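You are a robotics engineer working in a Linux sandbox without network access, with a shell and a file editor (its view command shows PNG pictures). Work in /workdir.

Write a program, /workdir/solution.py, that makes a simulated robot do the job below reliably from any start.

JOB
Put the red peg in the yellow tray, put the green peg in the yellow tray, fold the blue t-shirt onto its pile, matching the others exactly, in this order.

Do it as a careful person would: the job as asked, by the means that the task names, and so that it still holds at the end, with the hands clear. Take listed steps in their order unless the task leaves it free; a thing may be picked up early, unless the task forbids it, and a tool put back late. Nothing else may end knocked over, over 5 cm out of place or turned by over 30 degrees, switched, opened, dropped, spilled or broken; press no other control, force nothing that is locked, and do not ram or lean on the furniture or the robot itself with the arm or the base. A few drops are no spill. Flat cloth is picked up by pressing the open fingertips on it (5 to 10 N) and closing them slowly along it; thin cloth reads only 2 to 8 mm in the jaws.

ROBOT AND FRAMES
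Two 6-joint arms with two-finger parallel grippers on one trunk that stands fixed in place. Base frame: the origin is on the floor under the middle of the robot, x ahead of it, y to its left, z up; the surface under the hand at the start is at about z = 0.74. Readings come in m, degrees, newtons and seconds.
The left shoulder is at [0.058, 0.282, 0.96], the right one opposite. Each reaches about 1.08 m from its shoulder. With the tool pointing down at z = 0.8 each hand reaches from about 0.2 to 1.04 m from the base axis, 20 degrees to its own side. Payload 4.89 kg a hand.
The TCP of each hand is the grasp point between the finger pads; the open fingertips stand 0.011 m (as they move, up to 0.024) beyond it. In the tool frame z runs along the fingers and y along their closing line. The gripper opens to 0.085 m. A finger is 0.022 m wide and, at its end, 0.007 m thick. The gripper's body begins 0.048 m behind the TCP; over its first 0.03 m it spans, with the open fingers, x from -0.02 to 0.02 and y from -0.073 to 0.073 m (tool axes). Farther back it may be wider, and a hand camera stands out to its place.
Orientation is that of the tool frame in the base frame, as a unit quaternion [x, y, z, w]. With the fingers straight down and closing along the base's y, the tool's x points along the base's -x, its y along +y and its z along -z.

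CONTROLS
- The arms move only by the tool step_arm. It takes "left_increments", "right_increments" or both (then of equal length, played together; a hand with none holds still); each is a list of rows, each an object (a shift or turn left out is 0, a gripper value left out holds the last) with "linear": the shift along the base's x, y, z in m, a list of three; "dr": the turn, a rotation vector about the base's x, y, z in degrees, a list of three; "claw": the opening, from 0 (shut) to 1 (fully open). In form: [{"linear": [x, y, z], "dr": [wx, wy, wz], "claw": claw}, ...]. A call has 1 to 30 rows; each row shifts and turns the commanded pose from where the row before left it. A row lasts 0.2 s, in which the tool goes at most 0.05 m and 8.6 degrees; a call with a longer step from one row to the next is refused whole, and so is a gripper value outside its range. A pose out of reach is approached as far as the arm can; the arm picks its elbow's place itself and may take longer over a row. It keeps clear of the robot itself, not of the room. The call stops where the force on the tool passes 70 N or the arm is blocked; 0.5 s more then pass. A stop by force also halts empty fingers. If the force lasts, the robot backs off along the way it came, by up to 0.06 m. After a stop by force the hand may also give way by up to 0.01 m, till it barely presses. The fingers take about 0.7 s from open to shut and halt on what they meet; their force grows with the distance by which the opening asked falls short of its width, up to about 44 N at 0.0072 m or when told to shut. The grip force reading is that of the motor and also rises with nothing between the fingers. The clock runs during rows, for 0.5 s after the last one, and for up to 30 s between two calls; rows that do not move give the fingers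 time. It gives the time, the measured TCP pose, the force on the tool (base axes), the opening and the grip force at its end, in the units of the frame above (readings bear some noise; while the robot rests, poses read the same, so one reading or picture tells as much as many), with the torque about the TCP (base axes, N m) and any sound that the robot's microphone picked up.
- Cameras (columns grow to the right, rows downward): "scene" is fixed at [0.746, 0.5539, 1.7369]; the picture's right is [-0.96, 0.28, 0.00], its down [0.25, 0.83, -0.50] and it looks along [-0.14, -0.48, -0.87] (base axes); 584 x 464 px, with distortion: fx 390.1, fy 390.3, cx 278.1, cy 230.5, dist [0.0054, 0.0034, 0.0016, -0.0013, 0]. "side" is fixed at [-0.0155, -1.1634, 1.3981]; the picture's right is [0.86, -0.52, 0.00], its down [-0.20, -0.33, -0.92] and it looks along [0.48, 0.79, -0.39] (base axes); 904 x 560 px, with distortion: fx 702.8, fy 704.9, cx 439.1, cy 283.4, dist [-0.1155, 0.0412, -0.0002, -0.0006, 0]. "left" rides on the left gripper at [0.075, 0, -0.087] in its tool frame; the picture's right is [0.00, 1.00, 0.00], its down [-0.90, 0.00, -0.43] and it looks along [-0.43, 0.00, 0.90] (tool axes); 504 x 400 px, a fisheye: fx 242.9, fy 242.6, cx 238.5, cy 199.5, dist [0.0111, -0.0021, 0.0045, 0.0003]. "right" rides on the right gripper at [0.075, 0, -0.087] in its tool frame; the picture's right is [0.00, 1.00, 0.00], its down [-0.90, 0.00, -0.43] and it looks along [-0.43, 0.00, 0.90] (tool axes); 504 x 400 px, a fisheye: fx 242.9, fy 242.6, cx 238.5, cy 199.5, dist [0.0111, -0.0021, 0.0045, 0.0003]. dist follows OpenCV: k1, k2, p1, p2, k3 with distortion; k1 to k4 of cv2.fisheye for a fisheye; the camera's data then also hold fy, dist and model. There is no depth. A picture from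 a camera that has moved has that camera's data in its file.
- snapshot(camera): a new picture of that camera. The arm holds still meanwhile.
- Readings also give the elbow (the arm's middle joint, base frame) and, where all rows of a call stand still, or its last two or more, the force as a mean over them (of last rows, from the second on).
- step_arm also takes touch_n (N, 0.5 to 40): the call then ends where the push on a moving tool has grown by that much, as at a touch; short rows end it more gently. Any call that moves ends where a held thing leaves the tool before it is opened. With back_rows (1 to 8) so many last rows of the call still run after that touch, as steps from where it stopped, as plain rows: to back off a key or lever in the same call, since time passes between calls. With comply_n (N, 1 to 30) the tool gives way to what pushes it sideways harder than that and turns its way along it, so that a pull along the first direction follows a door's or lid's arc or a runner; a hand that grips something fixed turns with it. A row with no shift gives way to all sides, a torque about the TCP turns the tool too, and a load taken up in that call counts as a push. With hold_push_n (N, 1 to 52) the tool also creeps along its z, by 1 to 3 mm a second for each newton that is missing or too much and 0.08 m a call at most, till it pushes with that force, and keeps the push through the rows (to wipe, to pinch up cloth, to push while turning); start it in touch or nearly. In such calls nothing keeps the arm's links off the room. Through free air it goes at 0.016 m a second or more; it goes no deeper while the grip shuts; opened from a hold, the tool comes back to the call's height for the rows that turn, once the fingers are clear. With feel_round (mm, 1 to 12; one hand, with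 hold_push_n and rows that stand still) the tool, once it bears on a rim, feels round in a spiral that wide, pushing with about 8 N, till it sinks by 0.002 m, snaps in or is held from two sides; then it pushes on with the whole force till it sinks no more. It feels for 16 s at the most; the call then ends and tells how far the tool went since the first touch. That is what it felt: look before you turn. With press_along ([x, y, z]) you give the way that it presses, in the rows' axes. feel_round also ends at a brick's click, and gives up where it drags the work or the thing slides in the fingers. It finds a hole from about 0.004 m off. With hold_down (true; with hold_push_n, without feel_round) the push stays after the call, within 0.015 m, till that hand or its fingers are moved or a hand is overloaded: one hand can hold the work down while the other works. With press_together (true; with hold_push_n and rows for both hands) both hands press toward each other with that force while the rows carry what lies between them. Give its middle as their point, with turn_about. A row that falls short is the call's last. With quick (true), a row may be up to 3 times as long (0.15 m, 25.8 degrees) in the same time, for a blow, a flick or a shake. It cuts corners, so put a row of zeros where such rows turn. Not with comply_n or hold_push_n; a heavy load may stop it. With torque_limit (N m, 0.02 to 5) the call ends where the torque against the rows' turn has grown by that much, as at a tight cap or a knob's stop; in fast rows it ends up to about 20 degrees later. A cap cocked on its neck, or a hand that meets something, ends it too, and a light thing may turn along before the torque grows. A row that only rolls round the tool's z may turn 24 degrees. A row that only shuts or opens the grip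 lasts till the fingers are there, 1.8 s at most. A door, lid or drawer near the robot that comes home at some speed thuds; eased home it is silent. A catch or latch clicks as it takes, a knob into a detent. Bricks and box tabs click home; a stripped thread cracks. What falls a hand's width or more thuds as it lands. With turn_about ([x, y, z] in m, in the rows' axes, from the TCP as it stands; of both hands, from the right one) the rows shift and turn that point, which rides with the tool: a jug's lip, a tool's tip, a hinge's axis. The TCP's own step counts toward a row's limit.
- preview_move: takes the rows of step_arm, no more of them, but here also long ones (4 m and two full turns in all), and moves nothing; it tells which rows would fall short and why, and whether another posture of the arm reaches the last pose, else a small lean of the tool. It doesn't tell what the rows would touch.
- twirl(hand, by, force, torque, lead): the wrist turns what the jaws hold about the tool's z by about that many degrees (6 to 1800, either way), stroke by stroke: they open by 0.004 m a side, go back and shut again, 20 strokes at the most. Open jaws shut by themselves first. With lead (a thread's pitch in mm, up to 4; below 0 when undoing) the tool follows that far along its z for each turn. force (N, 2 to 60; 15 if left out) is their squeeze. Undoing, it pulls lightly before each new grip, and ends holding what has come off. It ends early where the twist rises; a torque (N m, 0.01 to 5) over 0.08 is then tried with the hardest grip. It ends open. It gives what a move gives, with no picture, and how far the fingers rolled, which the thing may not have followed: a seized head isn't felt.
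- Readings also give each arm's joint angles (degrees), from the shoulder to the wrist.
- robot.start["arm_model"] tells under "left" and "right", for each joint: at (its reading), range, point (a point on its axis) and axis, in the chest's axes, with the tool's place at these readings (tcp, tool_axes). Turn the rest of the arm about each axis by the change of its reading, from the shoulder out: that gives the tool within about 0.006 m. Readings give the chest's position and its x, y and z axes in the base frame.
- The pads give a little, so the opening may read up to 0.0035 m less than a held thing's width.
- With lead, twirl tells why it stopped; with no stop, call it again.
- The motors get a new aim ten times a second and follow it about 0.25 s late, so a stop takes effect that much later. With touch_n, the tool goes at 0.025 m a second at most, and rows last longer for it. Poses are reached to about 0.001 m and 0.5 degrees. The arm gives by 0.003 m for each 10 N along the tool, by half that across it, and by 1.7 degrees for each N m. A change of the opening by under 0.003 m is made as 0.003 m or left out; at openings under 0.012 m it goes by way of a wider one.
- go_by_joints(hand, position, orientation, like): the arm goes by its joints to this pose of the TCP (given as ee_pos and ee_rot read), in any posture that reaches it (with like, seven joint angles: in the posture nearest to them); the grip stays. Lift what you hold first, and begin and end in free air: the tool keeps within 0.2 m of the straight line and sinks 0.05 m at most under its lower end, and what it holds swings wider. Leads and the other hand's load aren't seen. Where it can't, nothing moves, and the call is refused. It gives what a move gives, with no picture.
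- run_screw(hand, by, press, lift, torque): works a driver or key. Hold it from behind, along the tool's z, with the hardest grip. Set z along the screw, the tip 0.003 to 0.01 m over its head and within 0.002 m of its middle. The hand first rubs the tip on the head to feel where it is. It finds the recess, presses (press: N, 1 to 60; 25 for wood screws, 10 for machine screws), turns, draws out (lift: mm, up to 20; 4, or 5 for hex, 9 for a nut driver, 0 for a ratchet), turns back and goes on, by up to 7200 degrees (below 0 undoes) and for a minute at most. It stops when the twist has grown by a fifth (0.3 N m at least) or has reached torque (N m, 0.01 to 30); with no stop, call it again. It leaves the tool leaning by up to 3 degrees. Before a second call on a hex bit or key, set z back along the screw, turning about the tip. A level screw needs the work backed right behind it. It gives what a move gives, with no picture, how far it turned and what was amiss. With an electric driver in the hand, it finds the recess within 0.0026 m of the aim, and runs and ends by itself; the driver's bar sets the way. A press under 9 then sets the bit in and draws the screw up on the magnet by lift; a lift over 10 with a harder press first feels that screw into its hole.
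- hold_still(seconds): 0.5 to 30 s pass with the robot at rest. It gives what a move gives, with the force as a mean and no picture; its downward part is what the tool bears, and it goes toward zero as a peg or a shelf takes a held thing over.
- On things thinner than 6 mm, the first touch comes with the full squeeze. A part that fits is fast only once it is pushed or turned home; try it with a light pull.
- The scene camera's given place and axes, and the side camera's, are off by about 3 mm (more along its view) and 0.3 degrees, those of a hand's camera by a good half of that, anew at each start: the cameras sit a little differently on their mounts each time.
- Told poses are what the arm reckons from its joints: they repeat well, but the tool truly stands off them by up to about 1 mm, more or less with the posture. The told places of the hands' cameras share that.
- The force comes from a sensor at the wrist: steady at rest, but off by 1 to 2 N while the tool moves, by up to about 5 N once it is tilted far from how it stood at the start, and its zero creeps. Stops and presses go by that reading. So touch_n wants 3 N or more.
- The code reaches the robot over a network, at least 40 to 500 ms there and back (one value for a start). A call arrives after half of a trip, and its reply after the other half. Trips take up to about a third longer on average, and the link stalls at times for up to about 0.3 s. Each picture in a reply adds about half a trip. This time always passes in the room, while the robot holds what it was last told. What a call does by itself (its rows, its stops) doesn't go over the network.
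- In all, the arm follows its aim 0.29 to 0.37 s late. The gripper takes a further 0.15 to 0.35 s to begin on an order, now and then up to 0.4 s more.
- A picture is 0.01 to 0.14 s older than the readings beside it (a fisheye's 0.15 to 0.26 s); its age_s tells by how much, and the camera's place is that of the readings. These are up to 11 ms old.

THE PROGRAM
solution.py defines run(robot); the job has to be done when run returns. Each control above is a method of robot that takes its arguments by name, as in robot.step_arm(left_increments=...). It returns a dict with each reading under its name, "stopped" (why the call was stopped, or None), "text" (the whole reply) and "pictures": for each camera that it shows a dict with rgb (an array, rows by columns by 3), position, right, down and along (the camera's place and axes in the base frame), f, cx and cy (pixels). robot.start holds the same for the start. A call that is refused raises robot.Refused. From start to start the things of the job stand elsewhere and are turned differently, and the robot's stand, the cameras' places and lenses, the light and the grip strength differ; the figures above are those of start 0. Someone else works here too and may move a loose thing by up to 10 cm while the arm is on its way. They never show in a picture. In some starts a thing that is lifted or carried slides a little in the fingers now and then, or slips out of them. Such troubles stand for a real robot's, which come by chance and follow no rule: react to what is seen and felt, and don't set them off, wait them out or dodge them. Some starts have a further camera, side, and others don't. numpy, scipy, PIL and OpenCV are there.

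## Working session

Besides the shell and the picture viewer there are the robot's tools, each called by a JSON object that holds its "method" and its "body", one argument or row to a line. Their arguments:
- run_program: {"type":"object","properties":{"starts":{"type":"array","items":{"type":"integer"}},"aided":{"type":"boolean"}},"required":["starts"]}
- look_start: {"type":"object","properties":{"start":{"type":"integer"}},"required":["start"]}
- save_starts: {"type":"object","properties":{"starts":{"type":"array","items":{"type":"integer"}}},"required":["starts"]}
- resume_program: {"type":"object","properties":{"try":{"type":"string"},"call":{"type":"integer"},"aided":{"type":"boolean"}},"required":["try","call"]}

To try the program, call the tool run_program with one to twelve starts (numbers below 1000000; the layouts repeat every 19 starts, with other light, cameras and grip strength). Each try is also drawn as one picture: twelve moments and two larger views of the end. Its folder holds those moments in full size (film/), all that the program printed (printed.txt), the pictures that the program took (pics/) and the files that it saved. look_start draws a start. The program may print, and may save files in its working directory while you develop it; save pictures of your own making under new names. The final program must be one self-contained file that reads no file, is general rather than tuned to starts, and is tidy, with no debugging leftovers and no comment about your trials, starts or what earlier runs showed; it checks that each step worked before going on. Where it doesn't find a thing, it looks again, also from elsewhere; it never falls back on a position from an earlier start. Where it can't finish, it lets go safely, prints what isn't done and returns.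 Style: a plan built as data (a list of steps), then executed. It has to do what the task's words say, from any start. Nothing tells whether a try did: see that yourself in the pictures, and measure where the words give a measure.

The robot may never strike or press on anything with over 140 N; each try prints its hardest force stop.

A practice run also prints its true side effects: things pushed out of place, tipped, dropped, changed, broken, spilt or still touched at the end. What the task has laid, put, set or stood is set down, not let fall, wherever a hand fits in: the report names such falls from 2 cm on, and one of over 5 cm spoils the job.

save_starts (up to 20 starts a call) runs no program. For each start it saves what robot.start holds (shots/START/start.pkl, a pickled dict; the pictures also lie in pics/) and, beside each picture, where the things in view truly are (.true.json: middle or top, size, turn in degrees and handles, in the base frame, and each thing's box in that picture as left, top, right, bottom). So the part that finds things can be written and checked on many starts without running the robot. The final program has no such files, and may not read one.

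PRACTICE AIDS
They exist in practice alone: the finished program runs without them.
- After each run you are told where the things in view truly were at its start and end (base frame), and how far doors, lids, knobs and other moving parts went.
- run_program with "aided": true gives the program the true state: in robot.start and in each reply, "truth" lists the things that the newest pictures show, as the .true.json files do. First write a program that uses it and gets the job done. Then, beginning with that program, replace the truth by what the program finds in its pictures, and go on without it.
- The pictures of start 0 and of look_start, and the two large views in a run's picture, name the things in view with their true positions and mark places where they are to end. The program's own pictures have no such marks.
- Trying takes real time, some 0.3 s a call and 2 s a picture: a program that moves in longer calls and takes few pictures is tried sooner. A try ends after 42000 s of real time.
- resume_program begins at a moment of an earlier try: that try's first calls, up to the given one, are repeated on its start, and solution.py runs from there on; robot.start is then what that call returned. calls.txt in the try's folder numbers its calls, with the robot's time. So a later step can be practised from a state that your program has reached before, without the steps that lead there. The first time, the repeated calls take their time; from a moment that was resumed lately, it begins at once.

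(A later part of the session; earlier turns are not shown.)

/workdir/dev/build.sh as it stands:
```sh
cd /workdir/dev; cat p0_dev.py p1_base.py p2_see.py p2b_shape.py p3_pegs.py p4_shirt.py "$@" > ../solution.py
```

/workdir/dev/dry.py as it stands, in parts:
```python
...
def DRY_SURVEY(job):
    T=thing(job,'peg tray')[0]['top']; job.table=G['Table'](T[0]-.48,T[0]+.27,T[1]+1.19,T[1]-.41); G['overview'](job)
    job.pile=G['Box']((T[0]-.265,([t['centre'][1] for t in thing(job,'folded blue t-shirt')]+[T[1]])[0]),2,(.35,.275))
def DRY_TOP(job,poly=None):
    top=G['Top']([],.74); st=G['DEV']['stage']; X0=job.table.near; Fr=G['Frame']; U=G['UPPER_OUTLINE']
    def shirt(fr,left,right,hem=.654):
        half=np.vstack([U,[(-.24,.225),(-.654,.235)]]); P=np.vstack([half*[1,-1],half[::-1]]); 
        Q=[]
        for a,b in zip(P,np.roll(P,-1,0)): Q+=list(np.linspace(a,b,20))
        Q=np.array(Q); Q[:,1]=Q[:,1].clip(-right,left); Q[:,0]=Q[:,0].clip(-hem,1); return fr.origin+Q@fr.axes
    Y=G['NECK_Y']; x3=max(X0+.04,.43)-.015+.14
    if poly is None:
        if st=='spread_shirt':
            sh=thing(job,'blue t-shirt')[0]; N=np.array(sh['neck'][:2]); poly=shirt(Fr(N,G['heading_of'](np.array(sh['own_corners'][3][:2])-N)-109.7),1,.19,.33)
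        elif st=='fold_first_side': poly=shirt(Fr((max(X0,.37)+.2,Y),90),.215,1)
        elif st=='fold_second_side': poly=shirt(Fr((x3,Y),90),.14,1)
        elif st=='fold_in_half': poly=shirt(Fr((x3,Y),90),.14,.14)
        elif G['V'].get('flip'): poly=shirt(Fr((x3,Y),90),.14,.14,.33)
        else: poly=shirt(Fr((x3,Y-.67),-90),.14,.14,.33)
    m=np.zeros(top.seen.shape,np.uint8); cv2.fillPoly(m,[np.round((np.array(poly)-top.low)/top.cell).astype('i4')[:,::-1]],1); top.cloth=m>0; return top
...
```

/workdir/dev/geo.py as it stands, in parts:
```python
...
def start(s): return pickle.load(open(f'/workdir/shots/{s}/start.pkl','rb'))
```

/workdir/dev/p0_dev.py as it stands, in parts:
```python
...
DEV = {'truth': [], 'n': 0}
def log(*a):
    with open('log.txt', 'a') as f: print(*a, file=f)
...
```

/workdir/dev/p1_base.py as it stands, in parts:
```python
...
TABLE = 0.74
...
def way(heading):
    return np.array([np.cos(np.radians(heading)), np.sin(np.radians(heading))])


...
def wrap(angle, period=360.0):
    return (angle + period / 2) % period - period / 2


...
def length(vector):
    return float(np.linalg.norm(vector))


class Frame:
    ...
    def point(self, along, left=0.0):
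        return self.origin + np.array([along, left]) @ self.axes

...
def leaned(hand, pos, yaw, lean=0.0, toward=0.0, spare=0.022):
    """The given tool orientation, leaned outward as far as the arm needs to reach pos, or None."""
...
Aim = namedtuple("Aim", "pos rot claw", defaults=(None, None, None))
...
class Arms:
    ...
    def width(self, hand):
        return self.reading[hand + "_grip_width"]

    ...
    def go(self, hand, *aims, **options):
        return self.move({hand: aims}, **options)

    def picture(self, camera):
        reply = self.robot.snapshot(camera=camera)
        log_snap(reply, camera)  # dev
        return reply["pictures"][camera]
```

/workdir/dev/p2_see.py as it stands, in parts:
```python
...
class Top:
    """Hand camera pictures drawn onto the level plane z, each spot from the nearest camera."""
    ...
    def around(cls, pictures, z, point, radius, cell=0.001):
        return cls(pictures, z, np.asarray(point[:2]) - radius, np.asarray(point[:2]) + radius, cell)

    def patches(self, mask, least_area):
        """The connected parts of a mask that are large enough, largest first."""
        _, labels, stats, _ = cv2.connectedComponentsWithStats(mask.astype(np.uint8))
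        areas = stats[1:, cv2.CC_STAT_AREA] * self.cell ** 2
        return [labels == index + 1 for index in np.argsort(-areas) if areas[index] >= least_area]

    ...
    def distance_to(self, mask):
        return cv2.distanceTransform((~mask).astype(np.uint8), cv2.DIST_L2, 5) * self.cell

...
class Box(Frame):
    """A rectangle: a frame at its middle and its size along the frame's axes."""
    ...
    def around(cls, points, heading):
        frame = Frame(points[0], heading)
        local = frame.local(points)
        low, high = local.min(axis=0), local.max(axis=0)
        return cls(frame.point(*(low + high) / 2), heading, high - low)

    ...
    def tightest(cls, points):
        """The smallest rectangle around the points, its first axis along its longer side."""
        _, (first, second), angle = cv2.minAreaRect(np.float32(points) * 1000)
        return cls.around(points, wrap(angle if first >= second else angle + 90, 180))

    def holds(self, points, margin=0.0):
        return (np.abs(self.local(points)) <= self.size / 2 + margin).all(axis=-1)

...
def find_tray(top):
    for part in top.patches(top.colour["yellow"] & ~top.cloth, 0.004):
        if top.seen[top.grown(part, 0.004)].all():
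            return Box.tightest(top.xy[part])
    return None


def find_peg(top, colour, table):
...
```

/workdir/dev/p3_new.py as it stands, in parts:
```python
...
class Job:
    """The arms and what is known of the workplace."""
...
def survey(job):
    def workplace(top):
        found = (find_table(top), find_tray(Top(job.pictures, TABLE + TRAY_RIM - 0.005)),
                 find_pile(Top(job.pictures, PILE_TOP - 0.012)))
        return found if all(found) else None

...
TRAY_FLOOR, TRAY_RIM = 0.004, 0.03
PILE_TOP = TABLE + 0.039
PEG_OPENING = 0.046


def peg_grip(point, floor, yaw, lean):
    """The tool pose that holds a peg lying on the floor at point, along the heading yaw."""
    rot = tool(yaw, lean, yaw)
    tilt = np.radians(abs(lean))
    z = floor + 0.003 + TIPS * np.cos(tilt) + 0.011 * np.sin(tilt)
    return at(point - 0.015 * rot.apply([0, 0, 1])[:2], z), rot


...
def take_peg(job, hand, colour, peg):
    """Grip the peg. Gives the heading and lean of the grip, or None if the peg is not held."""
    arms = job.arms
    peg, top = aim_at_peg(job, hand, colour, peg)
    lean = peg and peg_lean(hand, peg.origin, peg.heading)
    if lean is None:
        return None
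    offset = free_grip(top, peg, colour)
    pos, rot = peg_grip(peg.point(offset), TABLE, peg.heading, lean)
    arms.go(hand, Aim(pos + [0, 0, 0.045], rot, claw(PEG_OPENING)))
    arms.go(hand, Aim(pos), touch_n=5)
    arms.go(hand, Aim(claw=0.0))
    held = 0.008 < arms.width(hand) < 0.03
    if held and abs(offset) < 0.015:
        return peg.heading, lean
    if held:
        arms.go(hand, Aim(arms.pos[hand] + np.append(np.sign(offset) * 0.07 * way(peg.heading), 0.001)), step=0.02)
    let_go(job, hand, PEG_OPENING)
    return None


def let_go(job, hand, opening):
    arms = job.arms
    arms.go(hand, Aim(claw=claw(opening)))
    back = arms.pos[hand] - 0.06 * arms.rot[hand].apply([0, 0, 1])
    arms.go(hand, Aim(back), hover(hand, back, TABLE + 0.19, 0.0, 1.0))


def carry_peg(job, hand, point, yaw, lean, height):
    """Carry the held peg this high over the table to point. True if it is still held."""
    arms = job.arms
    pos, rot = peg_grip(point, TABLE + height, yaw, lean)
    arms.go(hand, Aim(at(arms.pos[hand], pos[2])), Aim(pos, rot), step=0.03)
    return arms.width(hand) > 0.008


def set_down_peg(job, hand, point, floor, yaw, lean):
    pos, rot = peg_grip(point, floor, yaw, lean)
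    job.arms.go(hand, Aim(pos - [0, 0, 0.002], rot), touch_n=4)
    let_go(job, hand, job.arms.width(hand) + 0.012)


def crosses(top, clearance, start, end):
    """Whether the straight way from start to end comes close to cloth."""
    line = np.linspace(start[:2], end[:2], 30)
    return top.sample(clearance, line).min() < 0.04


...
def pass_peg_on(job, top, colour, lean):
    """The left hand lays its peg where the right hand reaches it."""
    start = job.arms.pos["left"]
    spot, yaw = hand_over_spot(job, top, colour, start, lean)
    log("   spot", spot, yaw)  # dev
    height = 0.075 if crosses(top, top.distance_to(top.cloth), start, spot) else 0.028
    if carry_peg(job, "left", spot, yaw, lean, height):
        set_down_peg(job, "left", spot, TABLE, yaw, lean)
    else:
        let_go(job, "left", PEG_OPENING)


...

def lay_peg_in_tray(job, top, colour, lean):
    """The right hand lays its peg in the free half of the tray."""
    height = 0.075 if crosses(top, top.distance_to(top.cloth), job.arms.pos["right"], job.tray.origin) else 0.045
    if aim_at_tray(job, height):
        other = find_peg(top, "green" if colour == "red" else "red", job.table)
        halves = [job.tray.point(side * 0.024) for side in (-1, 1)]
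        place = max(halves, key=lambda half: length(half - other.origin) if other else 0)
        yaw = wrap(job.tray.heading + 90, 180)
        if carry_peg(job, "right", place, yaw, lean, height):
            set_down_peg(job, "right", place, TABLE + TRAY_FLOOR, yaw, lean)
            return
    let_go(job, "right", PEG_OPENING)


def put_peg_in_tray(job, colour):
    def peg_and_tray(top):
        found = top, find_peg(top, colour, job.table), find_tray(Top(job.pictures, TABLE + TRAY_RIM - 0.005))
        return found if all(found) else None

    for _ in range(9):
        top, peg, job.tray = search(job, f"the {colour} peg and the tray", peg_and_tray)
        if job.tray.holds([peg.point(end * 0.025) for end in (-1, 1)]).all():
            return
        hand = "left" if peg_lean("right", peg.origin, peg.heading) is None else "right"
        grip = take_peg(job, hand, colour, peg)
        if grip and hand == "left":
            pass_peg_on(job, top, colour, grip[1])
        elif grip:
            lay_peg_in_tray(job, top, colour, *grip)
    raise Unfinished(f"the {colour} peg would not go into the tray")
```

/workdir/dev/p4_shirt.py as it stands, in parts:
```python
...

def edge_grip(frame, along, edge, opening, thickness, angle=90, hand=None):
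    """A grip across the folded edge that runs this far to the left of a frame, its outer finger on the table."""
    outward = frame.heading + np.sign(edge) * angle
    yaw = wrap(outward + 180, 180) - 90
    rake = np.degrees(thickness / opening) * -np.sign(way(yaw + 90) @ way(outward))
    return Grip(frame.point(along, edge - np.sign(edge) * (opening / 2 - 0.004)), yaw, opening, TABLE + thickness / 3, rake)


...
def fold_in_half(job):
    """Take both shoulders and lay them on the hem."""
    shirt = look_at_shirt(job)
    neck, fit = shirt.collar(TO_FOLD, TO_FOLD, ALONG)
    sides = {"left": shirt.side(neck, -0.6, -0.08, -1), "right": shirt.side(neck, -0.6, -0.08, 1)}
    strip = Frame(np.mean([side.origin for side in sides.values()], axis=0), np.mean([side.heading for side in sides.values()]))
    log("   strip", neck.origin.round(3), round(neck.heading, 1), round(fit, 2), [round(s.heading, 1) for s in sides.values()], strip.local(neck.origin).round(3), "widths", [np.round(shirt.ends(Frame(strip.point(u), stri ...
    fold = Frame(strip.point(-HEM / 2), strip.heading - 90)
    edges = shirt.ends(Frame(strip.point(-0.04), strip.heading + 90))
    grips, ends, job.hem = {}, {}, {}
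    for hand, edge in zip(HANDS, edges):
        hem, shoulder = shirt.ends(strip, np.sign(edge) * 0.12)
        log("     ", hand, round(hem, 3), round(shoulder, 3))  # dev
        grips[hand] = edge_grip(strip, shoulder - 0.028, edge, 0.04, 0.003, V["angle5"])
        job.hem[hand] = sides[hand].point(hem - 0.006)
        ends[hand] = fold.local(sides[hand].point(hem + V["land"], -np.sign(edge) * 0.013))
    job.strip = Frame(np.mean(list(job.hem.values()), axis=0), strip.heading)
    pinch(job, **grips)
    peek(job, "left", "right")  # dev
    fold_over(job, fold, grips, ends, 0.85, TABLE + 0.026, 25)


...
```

```bash
cd /workdir; rm dev/p3_new.py; python3 - <<'E'
p=open('dev/p3_pegs.py').read()
i=p.index('def lay_peg_in_tray'); j=p.index('def put_peg_in_tray')
p=p[:i]+'''def tray_in_place(job, lean):
    """Hold the peg just past the tray and look whether the tray still stands where it was seen."""
    pos = peg_grip(job.tray.origin + [0.065, 0.0], TABLE + OVER_RIM, 0.0, lean)[0]
    job.arms.go("right", Aim(pos, leaned("right", pos, 0.0, lean)), step=0.03)
    top = Top.around([job.arms.picture("right")], TABLE + TRAY_RIM - 0.005, job.tray.origin, 0.25, 0.002)
    parts = top.patches(top.colour["yellow"] & ~top.cloth, 0.003)
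    log("   tray", job.tray, "->", [(Box.tightest(top.xy[p]), job.tray.holds(top.xy[p], 0.012).mean()) for p in parts])  # dev
    return bool(parts) and job.tray.holds(top.xy[parts[0]], 0.012).mean() > 0.9


def lay_peg_in_tray(job, top, colour, yaw, lean):
    """The right hand lays its peg in the free half of the tray, or back again if the tray has gone."""
    place, floor = job.arms.pos["right"][:2], TABLE
    beside = job.tray.origin + [0.02, 0.14]
    height = OVER_CLOTH if crosses(top, top.distance_to(top.cloth), place, beside) else OVER_RIM
    if carry_peg(job, "right", beside, 0.0, lean, height) and tray_in_place(job, lean):
        other = find_peg(top, "green" if colour == "red" else "red", job.table)
        halves = [job.tray.point(side * 0.024) for side in (-1, 1)]
        place = max(halves, key=lambda half: length(half - other.origin) if other else 0)
        floor, height, yaw = TABLE + TRAY_FLOOR, OVER_RIM, wrap(job.tray.heading + 90, 180)
    put_peg_down(job, "right", place, floor, yaw, lean, height)


'''+p[j:]
p=p.replace('''def set_down_peg(job, hand, point, floor, yaw, lean):
    pos, rot = peg_grip(point, floor, yaw, lean)
    job.arms.go(hand, Aim(pos - [0, 0, 0.002], rot), touch_n=4)
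    let_go(job, hand, job.arms.width(hand) + 0.012)
''','''def put_peg_down(job, hand, point, floor, yaw, lean, height):
    """Carry the peg to point and set it on the floor there, unless it slips out on the way."""
    if holds_peg(job, hand) and carry_peg(job, hand, point, yaw, lean, height):
        pos, rot = peg_grip(point, floor, yaw, lean)
        job.arms.go(hand, Aim(pos - [0, 0, 0.002], rot), touch_n=4)
    let_go(job, hand, job.arms.width(hand) + 0.012)
''').replace('''def carry_peg(job''','''def holds_peg(job, hand):
    return 0.008 < job.arms.width(hand) < 0.03 and "left the tool" not in (job.arms.reading["stopped"] or "")


def carry_peg(job''').replace("    return arms.width(hand) > 0.008\n","    return holds_peg(job, hand)\n").replace("    held = 0.008 < arms.width(hand) < 0.03\n","    held = holds_peg(job, hand)\n")
p=p.replace('''    height = 0.075 if crosses(top, top.distance_to(top.cloth), start, spot) else 0.028
    if carry_peg(job, "left", spot, yaw, lean, height):
        set_down_peg(job, "left", spot, TABLE, yaw, lean)
    else:
        let_go(job, "left", PEG_OPENING)
''','''    height = OVER_CLOTH if crosses(top, top.distance_to(top.cloth), start, spot) else OVER_TABLE
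    put_peg_down(job, "left", spot, TABLE, yaw, lean, height)
''').replace("PEG_OPENING = 0.046\n","PEG_OPENING = 0.046\nOVER_TABLE, OVER_RIM, OVER_CLOTH = 0.028, 0.043, 0.075  # heights at which a peg is carried\n")
p=p.replace("find_tray(Top(job.pictures, TABLE + TRAY_RIM - 0.005))","find_tray(Top(job.pictures, TABLE + TRAY_RIM / 2))")
open('dev/p3_pegs.py','w').write(p)
E
grep -h -A3 "left the tool" runs/010_start12/log.txt | cut -c1-420
cat > dev/e6.py <<'E'
V = {}
BASE = dict(angle5=90, land=0.04, strokes=[0.0], stroke_z=0.008, angle6=90, lean=20, pull='centre')
VARIANTS = {0: {}, 4: dict(pull='shoulders', stroke_z=0.005), 14: dict(land=0.05, strokes=[-0.06, 0.06]),
            1: dict(angle5=55, angle6=60, pull='pinch', land=0.035), 13: dict(land=0.025, strokes=[-0.06, 0.06], stroke_z=0.005, lean=0),
            5: dict(land=0.0, lean=40, pull='centre')}
STARTS = {0.5833: 0, 0.5542: 1, 0.6604: 2, 0.6826: 3, 0.614: 4, 0.5296: 5, 0.5288: 6, 0.4187: 7, 0.6126: 8, 0.6709: 9, 0.5623: 10, 0.5207: 11, 0.6293: 12, 0.6236: 13, 0.6528: 14}
def run(robot):
    job = Job(robot); k = STARTS.get(robot.start['left_ee_pos'][0])
    V.update(BASE); V.update(VARIANTS.get(k, {}))
    try:
        if 'DRY' in globals(): DRY_SURVEY(job)
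        else:
            survey(job)
            for c in ('red', 'green'): put_peg_in_tray(job, c)
    except Unfinished as e:
        print('pegs:', e)
    for stage in (spread_shirt, fold_first_side, fold_second_side, fold_in_half, smooth_collar, lay_on_pile, draw_out, look_at_pile):
        log('STAGE', stage.__name__); DEV['stage'] = stage.__name__; stage(job)
E
sh dev/build.sh e6.py; sed -i "s/elif G\['V'\].get('flip'): .*/elif 0: pass/; s/else: poly=shirt(Fr((x3,Y-.67),-90),.14,.14,.33)/else: poly=shirt(Fr((x3,Y-.70+G['V']['land']),-90),.14,.14,.315)/" dev/dry.py; python3 dev/dry.py 0 1 4 5 13 14 2>&1 | tail -50
```

```text
29 [carry_peg<pass_peg_on<put_peg_in_tray] t=53.6 rows=18 wall=46 stop=stopped in row 18 (left hand): the held thing left the tool; the commanded pose is now the measured one | l [0.781, -0.076, 0.795] Fz -0.1 w 0.0 ff 22.6 | r [0.569, -0.33, 1.33] Fz 0.3 w 0.0853 ff 0.0
   SHORT 0.002 
30 [let_go<pass_peg_on<put_peg_in_tray] t=55.4 rows=1 wall=6 stop=None | l [0.781, -0.076, 0.795] Fz -0.3 w 0.0464 ff 0.0 | r [0.569, -0.33, 1.33] Fz 0.2 w 0.0853 ff 0.1
31 [let_go<pass_peg_on<put_peg_in_tray] t=57.2 rows=5 wall=6 stop=None | l [0.781, -0.076, 0.929] Fz -0.3 w 0.0853 ff 0.0 | r [0.569, -0.33, 1.33] Fz 0.0 w 0.0853 ff 0.1
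--
40 [carry_peg<lay_peg_in_tray<put_peg_in_tray] t=73.3 rows=12 wall=11 stop=stopped in row 9 (right hand): the held thing left the tool; the commanded pose is now the measured one | l [0.569, 0.25, 1.329] Fz 0.1 w 0.0853 ff 0.1 | r [0.799, -0.207, 0.807] Fz -0.3 w 0.0 ff 21.3
   SHORT 0.106 
41 [let_go<lay_peg_in_tray<put_peg_in_tray] t=74.9 rows=1 wall=6 stop=None | l [0.569, 0.25, 1.329] Fz -0.4 w 0.0853 ff 0.0 | r [0.799, -0.207, 0.806] Fz -0.2 w 0.0461 ff 0.1
42 [let_go<lay_peg_in_tray<put_peg_in_tray] t=77.0 rows=4 wall=7 stop=None | l [0.569, 0.25, 1.329] Fz 0.3 w 0.0853 ff 0.0 | r [0.799, -0.207, 0.93] Fz -0.8 w 0.0853 ff 0.0
numpy/_core/fromnumeric.py:3860: RuntimeWarning: Mean of empty slice.
  return _methods._mean(a, axis=axis, dtype=dtype,
numpy/_core/_methods.py:144: RuntimeWarning: invalid value encountered in scalar divide
  ret = ret.dtype.type(ret / rcount)
start 0
  call 48 fold_in_half carry 797  clear 0.040 (5, 6)
  t 126.0
start 1
  call 44 fold_in_half pinch 852  right use 0.96 [   5.   10.   34.   65.   90. -177.] [ 58.  66.  76. 105.  94. 174.] clear 0.037 (3, 6)
  call 45 fold_in_half pinch 852  right use 0.95 [  58.   68.   37.  105.   94. -177.] [  58.   69.   38.  106.   94. -177.]
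  call 48 fold_in_half carry 797  right use 0.92 [  -6.    4.   47.  110.   65. -179.] [ 56.  62. 143. 155.  93. 180.] clear 0.040 (5, 6)
  call 67 lay_on_pile carry 907  clear 0.027 (8, 1)
  call 70 lay_on_pile carry 909  clear 0.032 (8, 1)
  t 126.9
start 4
  call 48 fold_in_half carry 797  clear 0.040 (5, 6)
  t 131.5
start 5
  call 70 lay_on_pile carry 909  clear 0.032 (5, 0)
  call 73 lay_on_pile release 911  clear 0.029 (5, 0)
  t 125.6
start 13
  call 48 fold_in_half carry 797  clear 0.040 (5, 6)
  call 69 lay_on_pile carry 907  clear 0.031 (5, 1)
  t 132.6
start 14
  call 44 fold_in_half pinch 852  clear 0.036 (3, 6)
  call 48 fold_in_half carry 797  clear 0.040 (5, 6)
  t 132.2
```

```bash
cd /workdir; python3 - <<'E'
s=open('dev/p4_shirt.py').read()
s=s.replace("angle=90, hand=None):","angle=90, near=-90):").replace("yaw = wrap(outward + 180, 180) - 90","yaw = wrap(outward + 90 - near, 180) + near").replace('0.003, V["angle5"])','0.003, V["angle5"], -90 if V["angle5"] == 90 else 0)')
open('dev/p4_shirt.py','w').write(s)
E
sh dev/build.sh e6.py; python3 dev/dry.py 1 2>&1 | tail -5
```

```text
  call 44 fold_in_half pinch 852  clear 0.037 (3, 6)
  call 48 fold_in_half carry 797  clear 0.040 (5, 6)
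  call 67 lay_on_pile carry 907  clear 0.027 (8, 1)
  call 70 lay_on_pile carry 909  clear 0.032 (8, 1)
  t 126.9
```

{"method": "run_program", "body": {
  "starts": [0,1,4,5,13,14],
  "aided": true
}}

```text
start 0: the program crashed; ended at 223 s after 120 calls; force stops 0; side effects: none; picture: runs/011_start0/film.png
truly, at the start (base frame, m): red peg middle [0.707, 0.401, 0.748], turned 88.0 degrees; peg tray top [0.78, -0.44, 0.744], turned -90.0 degrees; green peg middle [0.77, 0.426, 0.748], turned 123.0 degrees; blue t-shirt middle [0.582, 0.017, 0.749], its own corners (two of the hem, then the upper outer ends) [[0.611, -0.001, 0.767], [0.553, 0.109, 0.75], [0.649, -0.08, 0.771], [0.55, 0.338, 0.741]], the middle of its top edge [0.744, 0.006, 0.742], 43% lying open; folded blue t-shirt middle [0.514, -0.444, 0.769], turned -88.0 degrees; folded blue t-shirt middle [0.532, -0.449, 0.749], turned -91.0 degrees
truly, at the end (base frame, m): red peg middle [0.781, -0.465, 0.752], turned -2.0 degrees; peg tray top [0.78, -0.44, 0.744], turned -90.0 degrees; green peg middle [0.781, -0.42, 0.752], turned -178.0 degrees; blue t-shirt middle [0.609, -0.248, 0.759], its own corners (two of the hem, then the upper outer ends) [[0.686, -0.378, 0.761], [0.51, -0.327, 0.749], [0.645, -0.32, 0.765], [0.639, -0.318, 0.761]], the middle of its top edge [0.589, -0.278, 0.776], 21% lying open
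Traceback (most recent call last):
  File "solution.py", line 975, in run
    log('STAGE', stage.__name__); DEV['stage'] = stage.__name__; stage(job)
                                                                 ~~~~~^^^^^
  File "solution.py", line 878, in lay_on_pile
    shirt, _, _ = look_at_bundle(job)
                  ~~~~~~~~~~~~~~^^^^^
  File "solution.py", line 860, in look_at_bundle
    log("   bundle", job.strip.local(neck.origin).round(3), round(neck.heading, 1), round(fit, 2), "widths", [np.round(shirt.ends(Frame(job.strip.point(u), job.strip.heading + 90)), 3).tolist() for u in (0.025, 0.15, 0.26)], "lengths", [np.round(shirt.ends(job.strip, s), 3).tolist() for s in (0.12, 0.071, 0, -0.071, -0.12)], "print", [job.strip.local(shirt.top.xy[p].mean(axis=0)).round(3) for p in shirt.top.prints() if shirt.mask[p].all()])  # dev
                                                                                                                       ~~~~~~~~~~^^^^^^^^^^^^^^^^^^^^^^^^^^^^^^^^^^^^^^^^^^^^^^^^^^^
  File "solution.py", line 400, in ends
    raise Unfinished("the shirt does not lie as expected")
<run_path>.Unfinished: the shirt does not lie as expected

start 1: the program crashed; ended at 239 s after 120 calls; force stops 0; side effects: none; picture: runs/011_start1/film.png
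truly, at the start (base frame, m): red peg middle [0.635, 0.483, 0.748], turned 136.0 degrees; peg tray top [0.73, -0.39, 0.744], turned -90.0 degrees; green peg middle [0.414, 0.593, 0.748], turned 102.0 degrees; blue t-shirt middle [0.478, 0.073, 0.749], its own corners (two of the hem, then the upper outer ends) [[0.502, 0.048, 0.767], [0.474, 0.169, 0.75], [0.518, -0.038, 0.771], [0.531, 0.392, 0.741]], the middle of its top edge [0.633, 0.021, 0.742], 44% lying open; yellow tray middle [0.73, -0.39, 0.755], turned -90.0 degrees; folded blue t-shirt middle [0.471, -0.409, 0.769], turned -87.0 degrees; folded blue t-shirt middle [0.488, -0.413, 0.749], turned -89.0 degrees
truly, at the end (base frame, m): red peg middle [0.732, -0.426, 0.752], turned -177.0 degrees; peg tray top [0.732, -0.402, 0.744], turned -87.0 degrees; green peg middle [0.73, -0.378, 0.752], turned -178.0 degrees; blue t-shirt middle [0.585, -0.208, 0.756], its own corners (two of the hem, then the upper outer ends) [[0.634, -0.348, 0.782], [0.512, -0.323, 0.753], [0.585, -0.229, 0.748], [0.678, -0.234, 0.749]], the middle of its top edge [0.559, -0.309, 0.789], 23% lying open
Traceback (most recent call last):
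  File "solution.py", line 975, in run
    log('STAGE', stage.__name__); DEV['stage'] = stage.__name__; stage(job)
                                                                 ~~~~~^^^^^
  File "solution.py", line 878, in lay_on_pile
    shirt, _, _ = look_at_bundle(job)
                  ~~~~~~~~~~~~~~^^^^^
  File "solution.py", line 860, in look_at_bundle
    log("   bundle", job.strip.local(neck.origin).round(3), round(neck.heading, 1), round(fit, 2), "widths", [np.round(shirt.ends(Frame(job.strip.point(u), job.strip.heading + 90)), 3).tolist() for u in (0.025, 0.15, 0.26)], "lengths", [np.round(shirt.ends(job.strip, s), 3).tolist() for s in (0.12, 0.071, 0, -0.071, -0.12)], "print", [job.strip.local(shirt.top.xy[p].mean(axis=0)).round(3) for p in shirt.top.prints() if shirt.mask[p].all()])  # dev
                                                                                                                       ~~~~~~~~~~^^^^^^^^^^^^^^^^^^^^^^^^^^^^^^^^^^^^^^^^^^^^^^^^^^^
  File "solution.py", line 400, in ends
    raise Unfinished("the shirt does not lie as expected")
<run_path>.Unfinished: the shirt does not lie as expected

start 4: the program crashed; ended at 234 s after 120 calls; force stops 0; side effects: none; picture: runs/011_start4/film.png
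truly, at the start (base frame, m): red peg middle [0.721, 0.437, 0.748], turned 94.0 degrees; peg tray top [0.88, -0.49, 0.744], turned -90.0 degrees; green peg middle [0.907, 0.302, 0.748], turned -121.0 degrees; blue t-shirt middle [0.64, -0.028, 0.749], its own corners (two of the hem, then the upper outer ends) [[0.663, -0.054, 0.767], [0.637, 0.068, 0.75], [0.677, -0.141, 0.771], [0.698, 0.289, 0.741]], the middle of its top edge [0.793, -0.084, 0.742], 44% lying open; folded blue t-shirt middle [0.611, -0.525, 0.769], turned -91.0 degrees; folded blue t-shirt middle [0.628, -0.534, 0.749], turned -94.0 degrees
truly, at the end (base frame, m): red peg middle [0.877, -0.514, 0.752], turned 180.0 degrees; peg tray top [0.88, -0.49, 0.744], turned -90.0 degrees; green peg middle [0.878, -0.468, 0.752], turned 179.0 degrees; blue t-shirt middle [0.592, -0.264, 0.753], its own corners (two of the hem, then the upper outer ends) [[0.663, -0.388, 0.753], [0.512, -0.383, 0.748], [0.625, -0.334, 0.756], [0.596, -0.324, 0.745]], the middle of its top edge [0.569, -0.292, 0.76], 24% lying open
Traceback (most recent call last):
  File "solution.py", line 975, in run
    log('STAGE', stage.__name__); DEV['stage'] = stage.__name__; stage(job)
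                                                                 ~~~~~^^^^^
  File "solution.py", line 878, in lay_on_pile
    shirt, _, _ = look_at_bundle(job)
                  ~~~~~~~~~~~~~~^^^^^
  File "solution.py", line 860, in look_at_bundle
    log("   bundle", job.strip.local(neck.origin).round(3), round(neck.heading, 1), round(fit, 2), "widths", [np.round(shirt.ends(Frame(job.strip.point(u), job.strip.heading + 90)), 3).tolist() for u in (0.025, 0.15, 0.26)], "lengths", [np.round(shirt.ends(job.strip, s), 3).tolist() for s in (0.12, 0.071, 0, -0.071, -0.12)], "print", [job.strip.local(shirt.top.xy[p].mean(axis=0)).round(3) for p in shirt.top.prints() if shirt.mask[p].all()])  # dev
                                                                                                                       ~~~~~~~~~~^^^^^^^^^^^^^^^^^^^^^^^^^^^^^^^^^^^^^^^^^^^^^^^^^^^
  File "solution.py", line 400, in ends
    raise Unfinished("the shirt does not lie as expected")
<run_path>.Unfinished: the shirt does not lie as expected

start 5: the program crashed; ended at 204 s after 108 calls; force stops 0; side effects: none; picture: runs/011_start5/film.png
truly, at the start (base frame, m): red peg middle [0.693, 0.313, 0.748], turned 23.0 degrees; peg tray top [0.78, -0.49, 0.744], turned -90.0 degrees; green peg middle [0.818, 0.288, 0.748], turned -155.0 degrees; blue t-shirt middle [0.5, -0.032, 0.749], its own corners (two of the hem, then the upper outer ends) [[0.528, -0.053, 0.767], [0.48, 0.062, 0.75], [0.558, -0.136, 0.771], [0.5, 0.29, 0.741]], the middle of its top edge [0.661, -0.059, 0.742], 44% lying open; folded blue t-shirt middle [0.517, -0.503, 0.769], turned -85.0 degrees; folded blue t-shirt middle [0.534, -0.504, 0.749], turned -87.0 degrees; yellow tray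 middle [0.78, -0.49, 0.755], turned -90.0 degrees
truly, at the end (base frame, m): red peg middle [0.781, -0.516, 0.752], turned 0.0 degrees; peg tray top [0.78, -0.49, 0.744], turned -90.0 degrees; green peg middle [0.776, -0.468, 0.752], turned -179.0 degrees; blue t-shirt middle [0.585, -0.276, 0.755], its own corners (two of the hem, then the upper outer ends) [[0.608, -0.377, 0.749], [0.501, -0.385, 0.753], [0.619, -0.343, 0.775], [0.623, -0.343, 0.766]], the middle of its top edge [0.555, -0.329, 0.773], 24% lying open
Traceback (most recent call last):
  File "solution.py", line 975, in run
    log('STAGE', stage.__name__); DEV['stage'] = stage.__name__; stage(job)
                                                                 ~~~~~^^^^^
  File "solution.py", line 878, in lay_on_pile
    shirt, _, _ = look_at_bundle(job)
                  ~~~~~~~~~~~~~~^^^^^
  File "solution.py", line 860, in look_at_bundle
    log("   bundle", job.strip.local(neck.origin).round(3), round(neck.heading, 1), round(fit, 2), "widths", [np.round(shirt.ends(Frame(job.strip.point(u), job.strip.heading + 90)), 3).tolist() for u in (0.025, 0.15, 0.26)], "lengths", [np.round(shirt.ends(job.strip, s), 3).tolist() for s in (0.12, 0.071, 0, -0.071, -0.12)], "print", [job.strip.local(shirt.top.xy[p].mean(axis=0)).round(3) for p in shirt.top.prints() if shirt.mask[p].all()])  # dev
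                                                                                                                       ~~~~~~~~~~^^^^^^^^^^^^^^^^^^^^^^^^^^^^^^^^^^^^^^^^^^^^^^^^^^^
  File "solution.py", line 400, in ends
    raise Unfinished("the shirt does not lie as expected")
<run_path>.Unfinished: the shirt does not lie as expected

start 13: the program crashed; ended at 246 s after 111 calls; force stops 0; side effects: none; picture: runs/011_start13/film.png
truly, at the start (base frame, m): red peg middle [0.645, 0.343, 0.748], turned 84.0 degrees; peg tray top [0.83, -0.59, 0.744], turned -90.0 degrees; green peg middle [0.756, 0.233, 0.748], turned 161.0 degrees; blue t-shirt middle [0.54, -0.15, 0.749], its own corners (two of the hem, then the upper outer ends) [[0.564, -0.174, 0.767], [0.531, -0.054, 0.75], [0.585, -0.259, 0.771], [0.577, 0.171, 0.741]], the middle of its top edge [0.696, -0.195, 0.742], 44% lying open; folded blue t-shirt middle [0.572, -0.586, 0.769], turned -89.0 degrees; folded blue t-shirt middle [0.59, -0.593, 0.749], turned -91.0 degrees; yellow tray middle [0.83, -0.59, 0.755], turned -90.0 degrees
truly, at the end (base frame, m): red peg middle [0.833, -0.615, 0.752], turned 0.0 degrees; peg tray top [0.83, -0.59, 0.744], turned -90.0 degrees; green peg middle [0.831, -0.568, 0.752], turned -178.0 degrees; blue t-shirt middle [0.589, -0.336, 0.758], its own corners (two of the hem, then the upper outer ends) [[0.685, -0.437, 0.753], [0.542, -0.449, 0.749], [0.626, -0.392, 0.759], [0.632, -0.371, 0.745]], the middle of its top edge [0.569, -0.382, 0.772], 20% lying open
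Traceback (most recent call last):
  File "solution.py", line 975, in run
    log('STAGE', stage.__name__); DEV['stage'] = stage.__name__; stage(job)
                                                                 ~~~~~^^^^^
  File "solution.py", line 878, in lay_on_pile
    shirt, _, _ = look_at_bundle(job)
                  ~~~~~~~~~~~~~~^^^^^
  File "solution.py", line 860, in look_at_bundle
    log("   bundle", job.strip.local(neck.origin).round(3), round(neck.heading, 1), round(fit, 2), "widths", [np.round(shirt.ends(Frame(job.strip.point(u), job.strip.heading + 90)), 3).tolist() for u in (0.025, 0.15, 0.26)], "lengths", [np.round(shirt.ends(job.strip, s), 3).tolist() for s in (0.12, 0.071, 0, -0.071, -0.12)], "print", [job.strip.local(shirt.top.xy[p].mean(axis=0)).round(3) for p in shirt.top.prints() if shirt.mask[p].all()])  # dev
                                                                                                                       ~~~~~~~~~~^^^^^^^^^^^^^^^^^^^^^^^^^^^^^^^^^^^^^^^^^^^^^^^^^^^
  File "solution.py", line 400, in ends
    raise Unfinished("the shirt does not lie as expected")
<run_path>.Unfinished: the shirt does not lie as expected

start 14: the program crashed; ended at 251 s after 143 calls; force stops 0; side effects: none; picture: runs/011_start14/film.png
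truly, at the start (base frame, m): red peg middle [0.818, 0.352, 0.748], turned -67.0 degrees; peg tray top [0.93, -0.59, 0.744], turned -90.0 degrees; green peg middle [0.791, 0.211, 0.748], turned 152.0 degrees; blue t-shirt middle [0.671, -0.157, 0.749], its own corners (two of the hem, then the upper outer ends) [[0.697, -0.18, 0.767], [0.657, -0.062, 0.75], [0.721, -0.264, 0.771], [0.693, 0.165, 0.741]], the middle of its top edge [0.829, -0.195, 0.742], 44% lying open; folded blue t-shirt middle [0.664, -0.576, 0.769], turned -88.0 degrees; folded blue t-shirt middle [0.682, -0.582, 0.749], turned -91.0 degrees
truly, at the end (base frame, m): red peg middle [0.929, -0.618, 0.752], turned -3.0 degrees; peg tray top [0.93, -0.59, 0.744], turned -90.0 degrees; green peg middle [0.93, -0.571, 0.752], turned -177.0 degrees; blue t-shirt middle [0.667, -0.31, 0.756], its own corners (two of the hem, then the upper outer ends) [[0.736, -0.432, 0.761], [0.597, -0.44, 0.745], [0.672, -0.358, 0.745], [0.843, -0.313, 0.742]], the middle of its top edge [0.637, -0.353, 0.761], 23% lying open
Traceback (most recent call last):
  File "solution.py", line 975, in run
    log('STAGE', stage.__name__); DEV['stage'] = stage.__name__; stage(job)
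                                                                 ~~~~~^^^^^
  File "solution.py", line 878, in lay_on_pile
    shirt, _, _ = look_at_bundle(job)
                  ~~~~~~~~~~~~~~^^^^^
  File "solution.py", line 860, in look_at_bundle
    log("   bundle", job.strip.local(neck.origin).round(3), round(neck.heading, 1), round(fit, 2), "widths", [np.round(shirt.ends(Frame(job.strip.point(u), job.strip.heading + 90)), 3).tolist() for u in (0.025, 0.15, 0.26)], "lengths", [np.round(shirt.ends(job.strip, s), 3).tolist() for s in (0.12, 0.071, 0, -0.071, -0.12)], "print", [job.strip.local(shirt.top.xy[p].mean(axis=0)).round(3) for p in shirt.top.prints() if shirt.mask[p].all()])  # dev
                                                                                                                       ~~~~~~~~~~^^^^^^^^^^^^^^^^^^^^^^^^^^^^^^^^^^^^^^^^^^^^^^^^^^^
  File "solution.py", line 400, in ends
    raise Unfinished("the shirt does not lie as expected")
<run_path>.Unfinished: the shirt does not lie as expected
```

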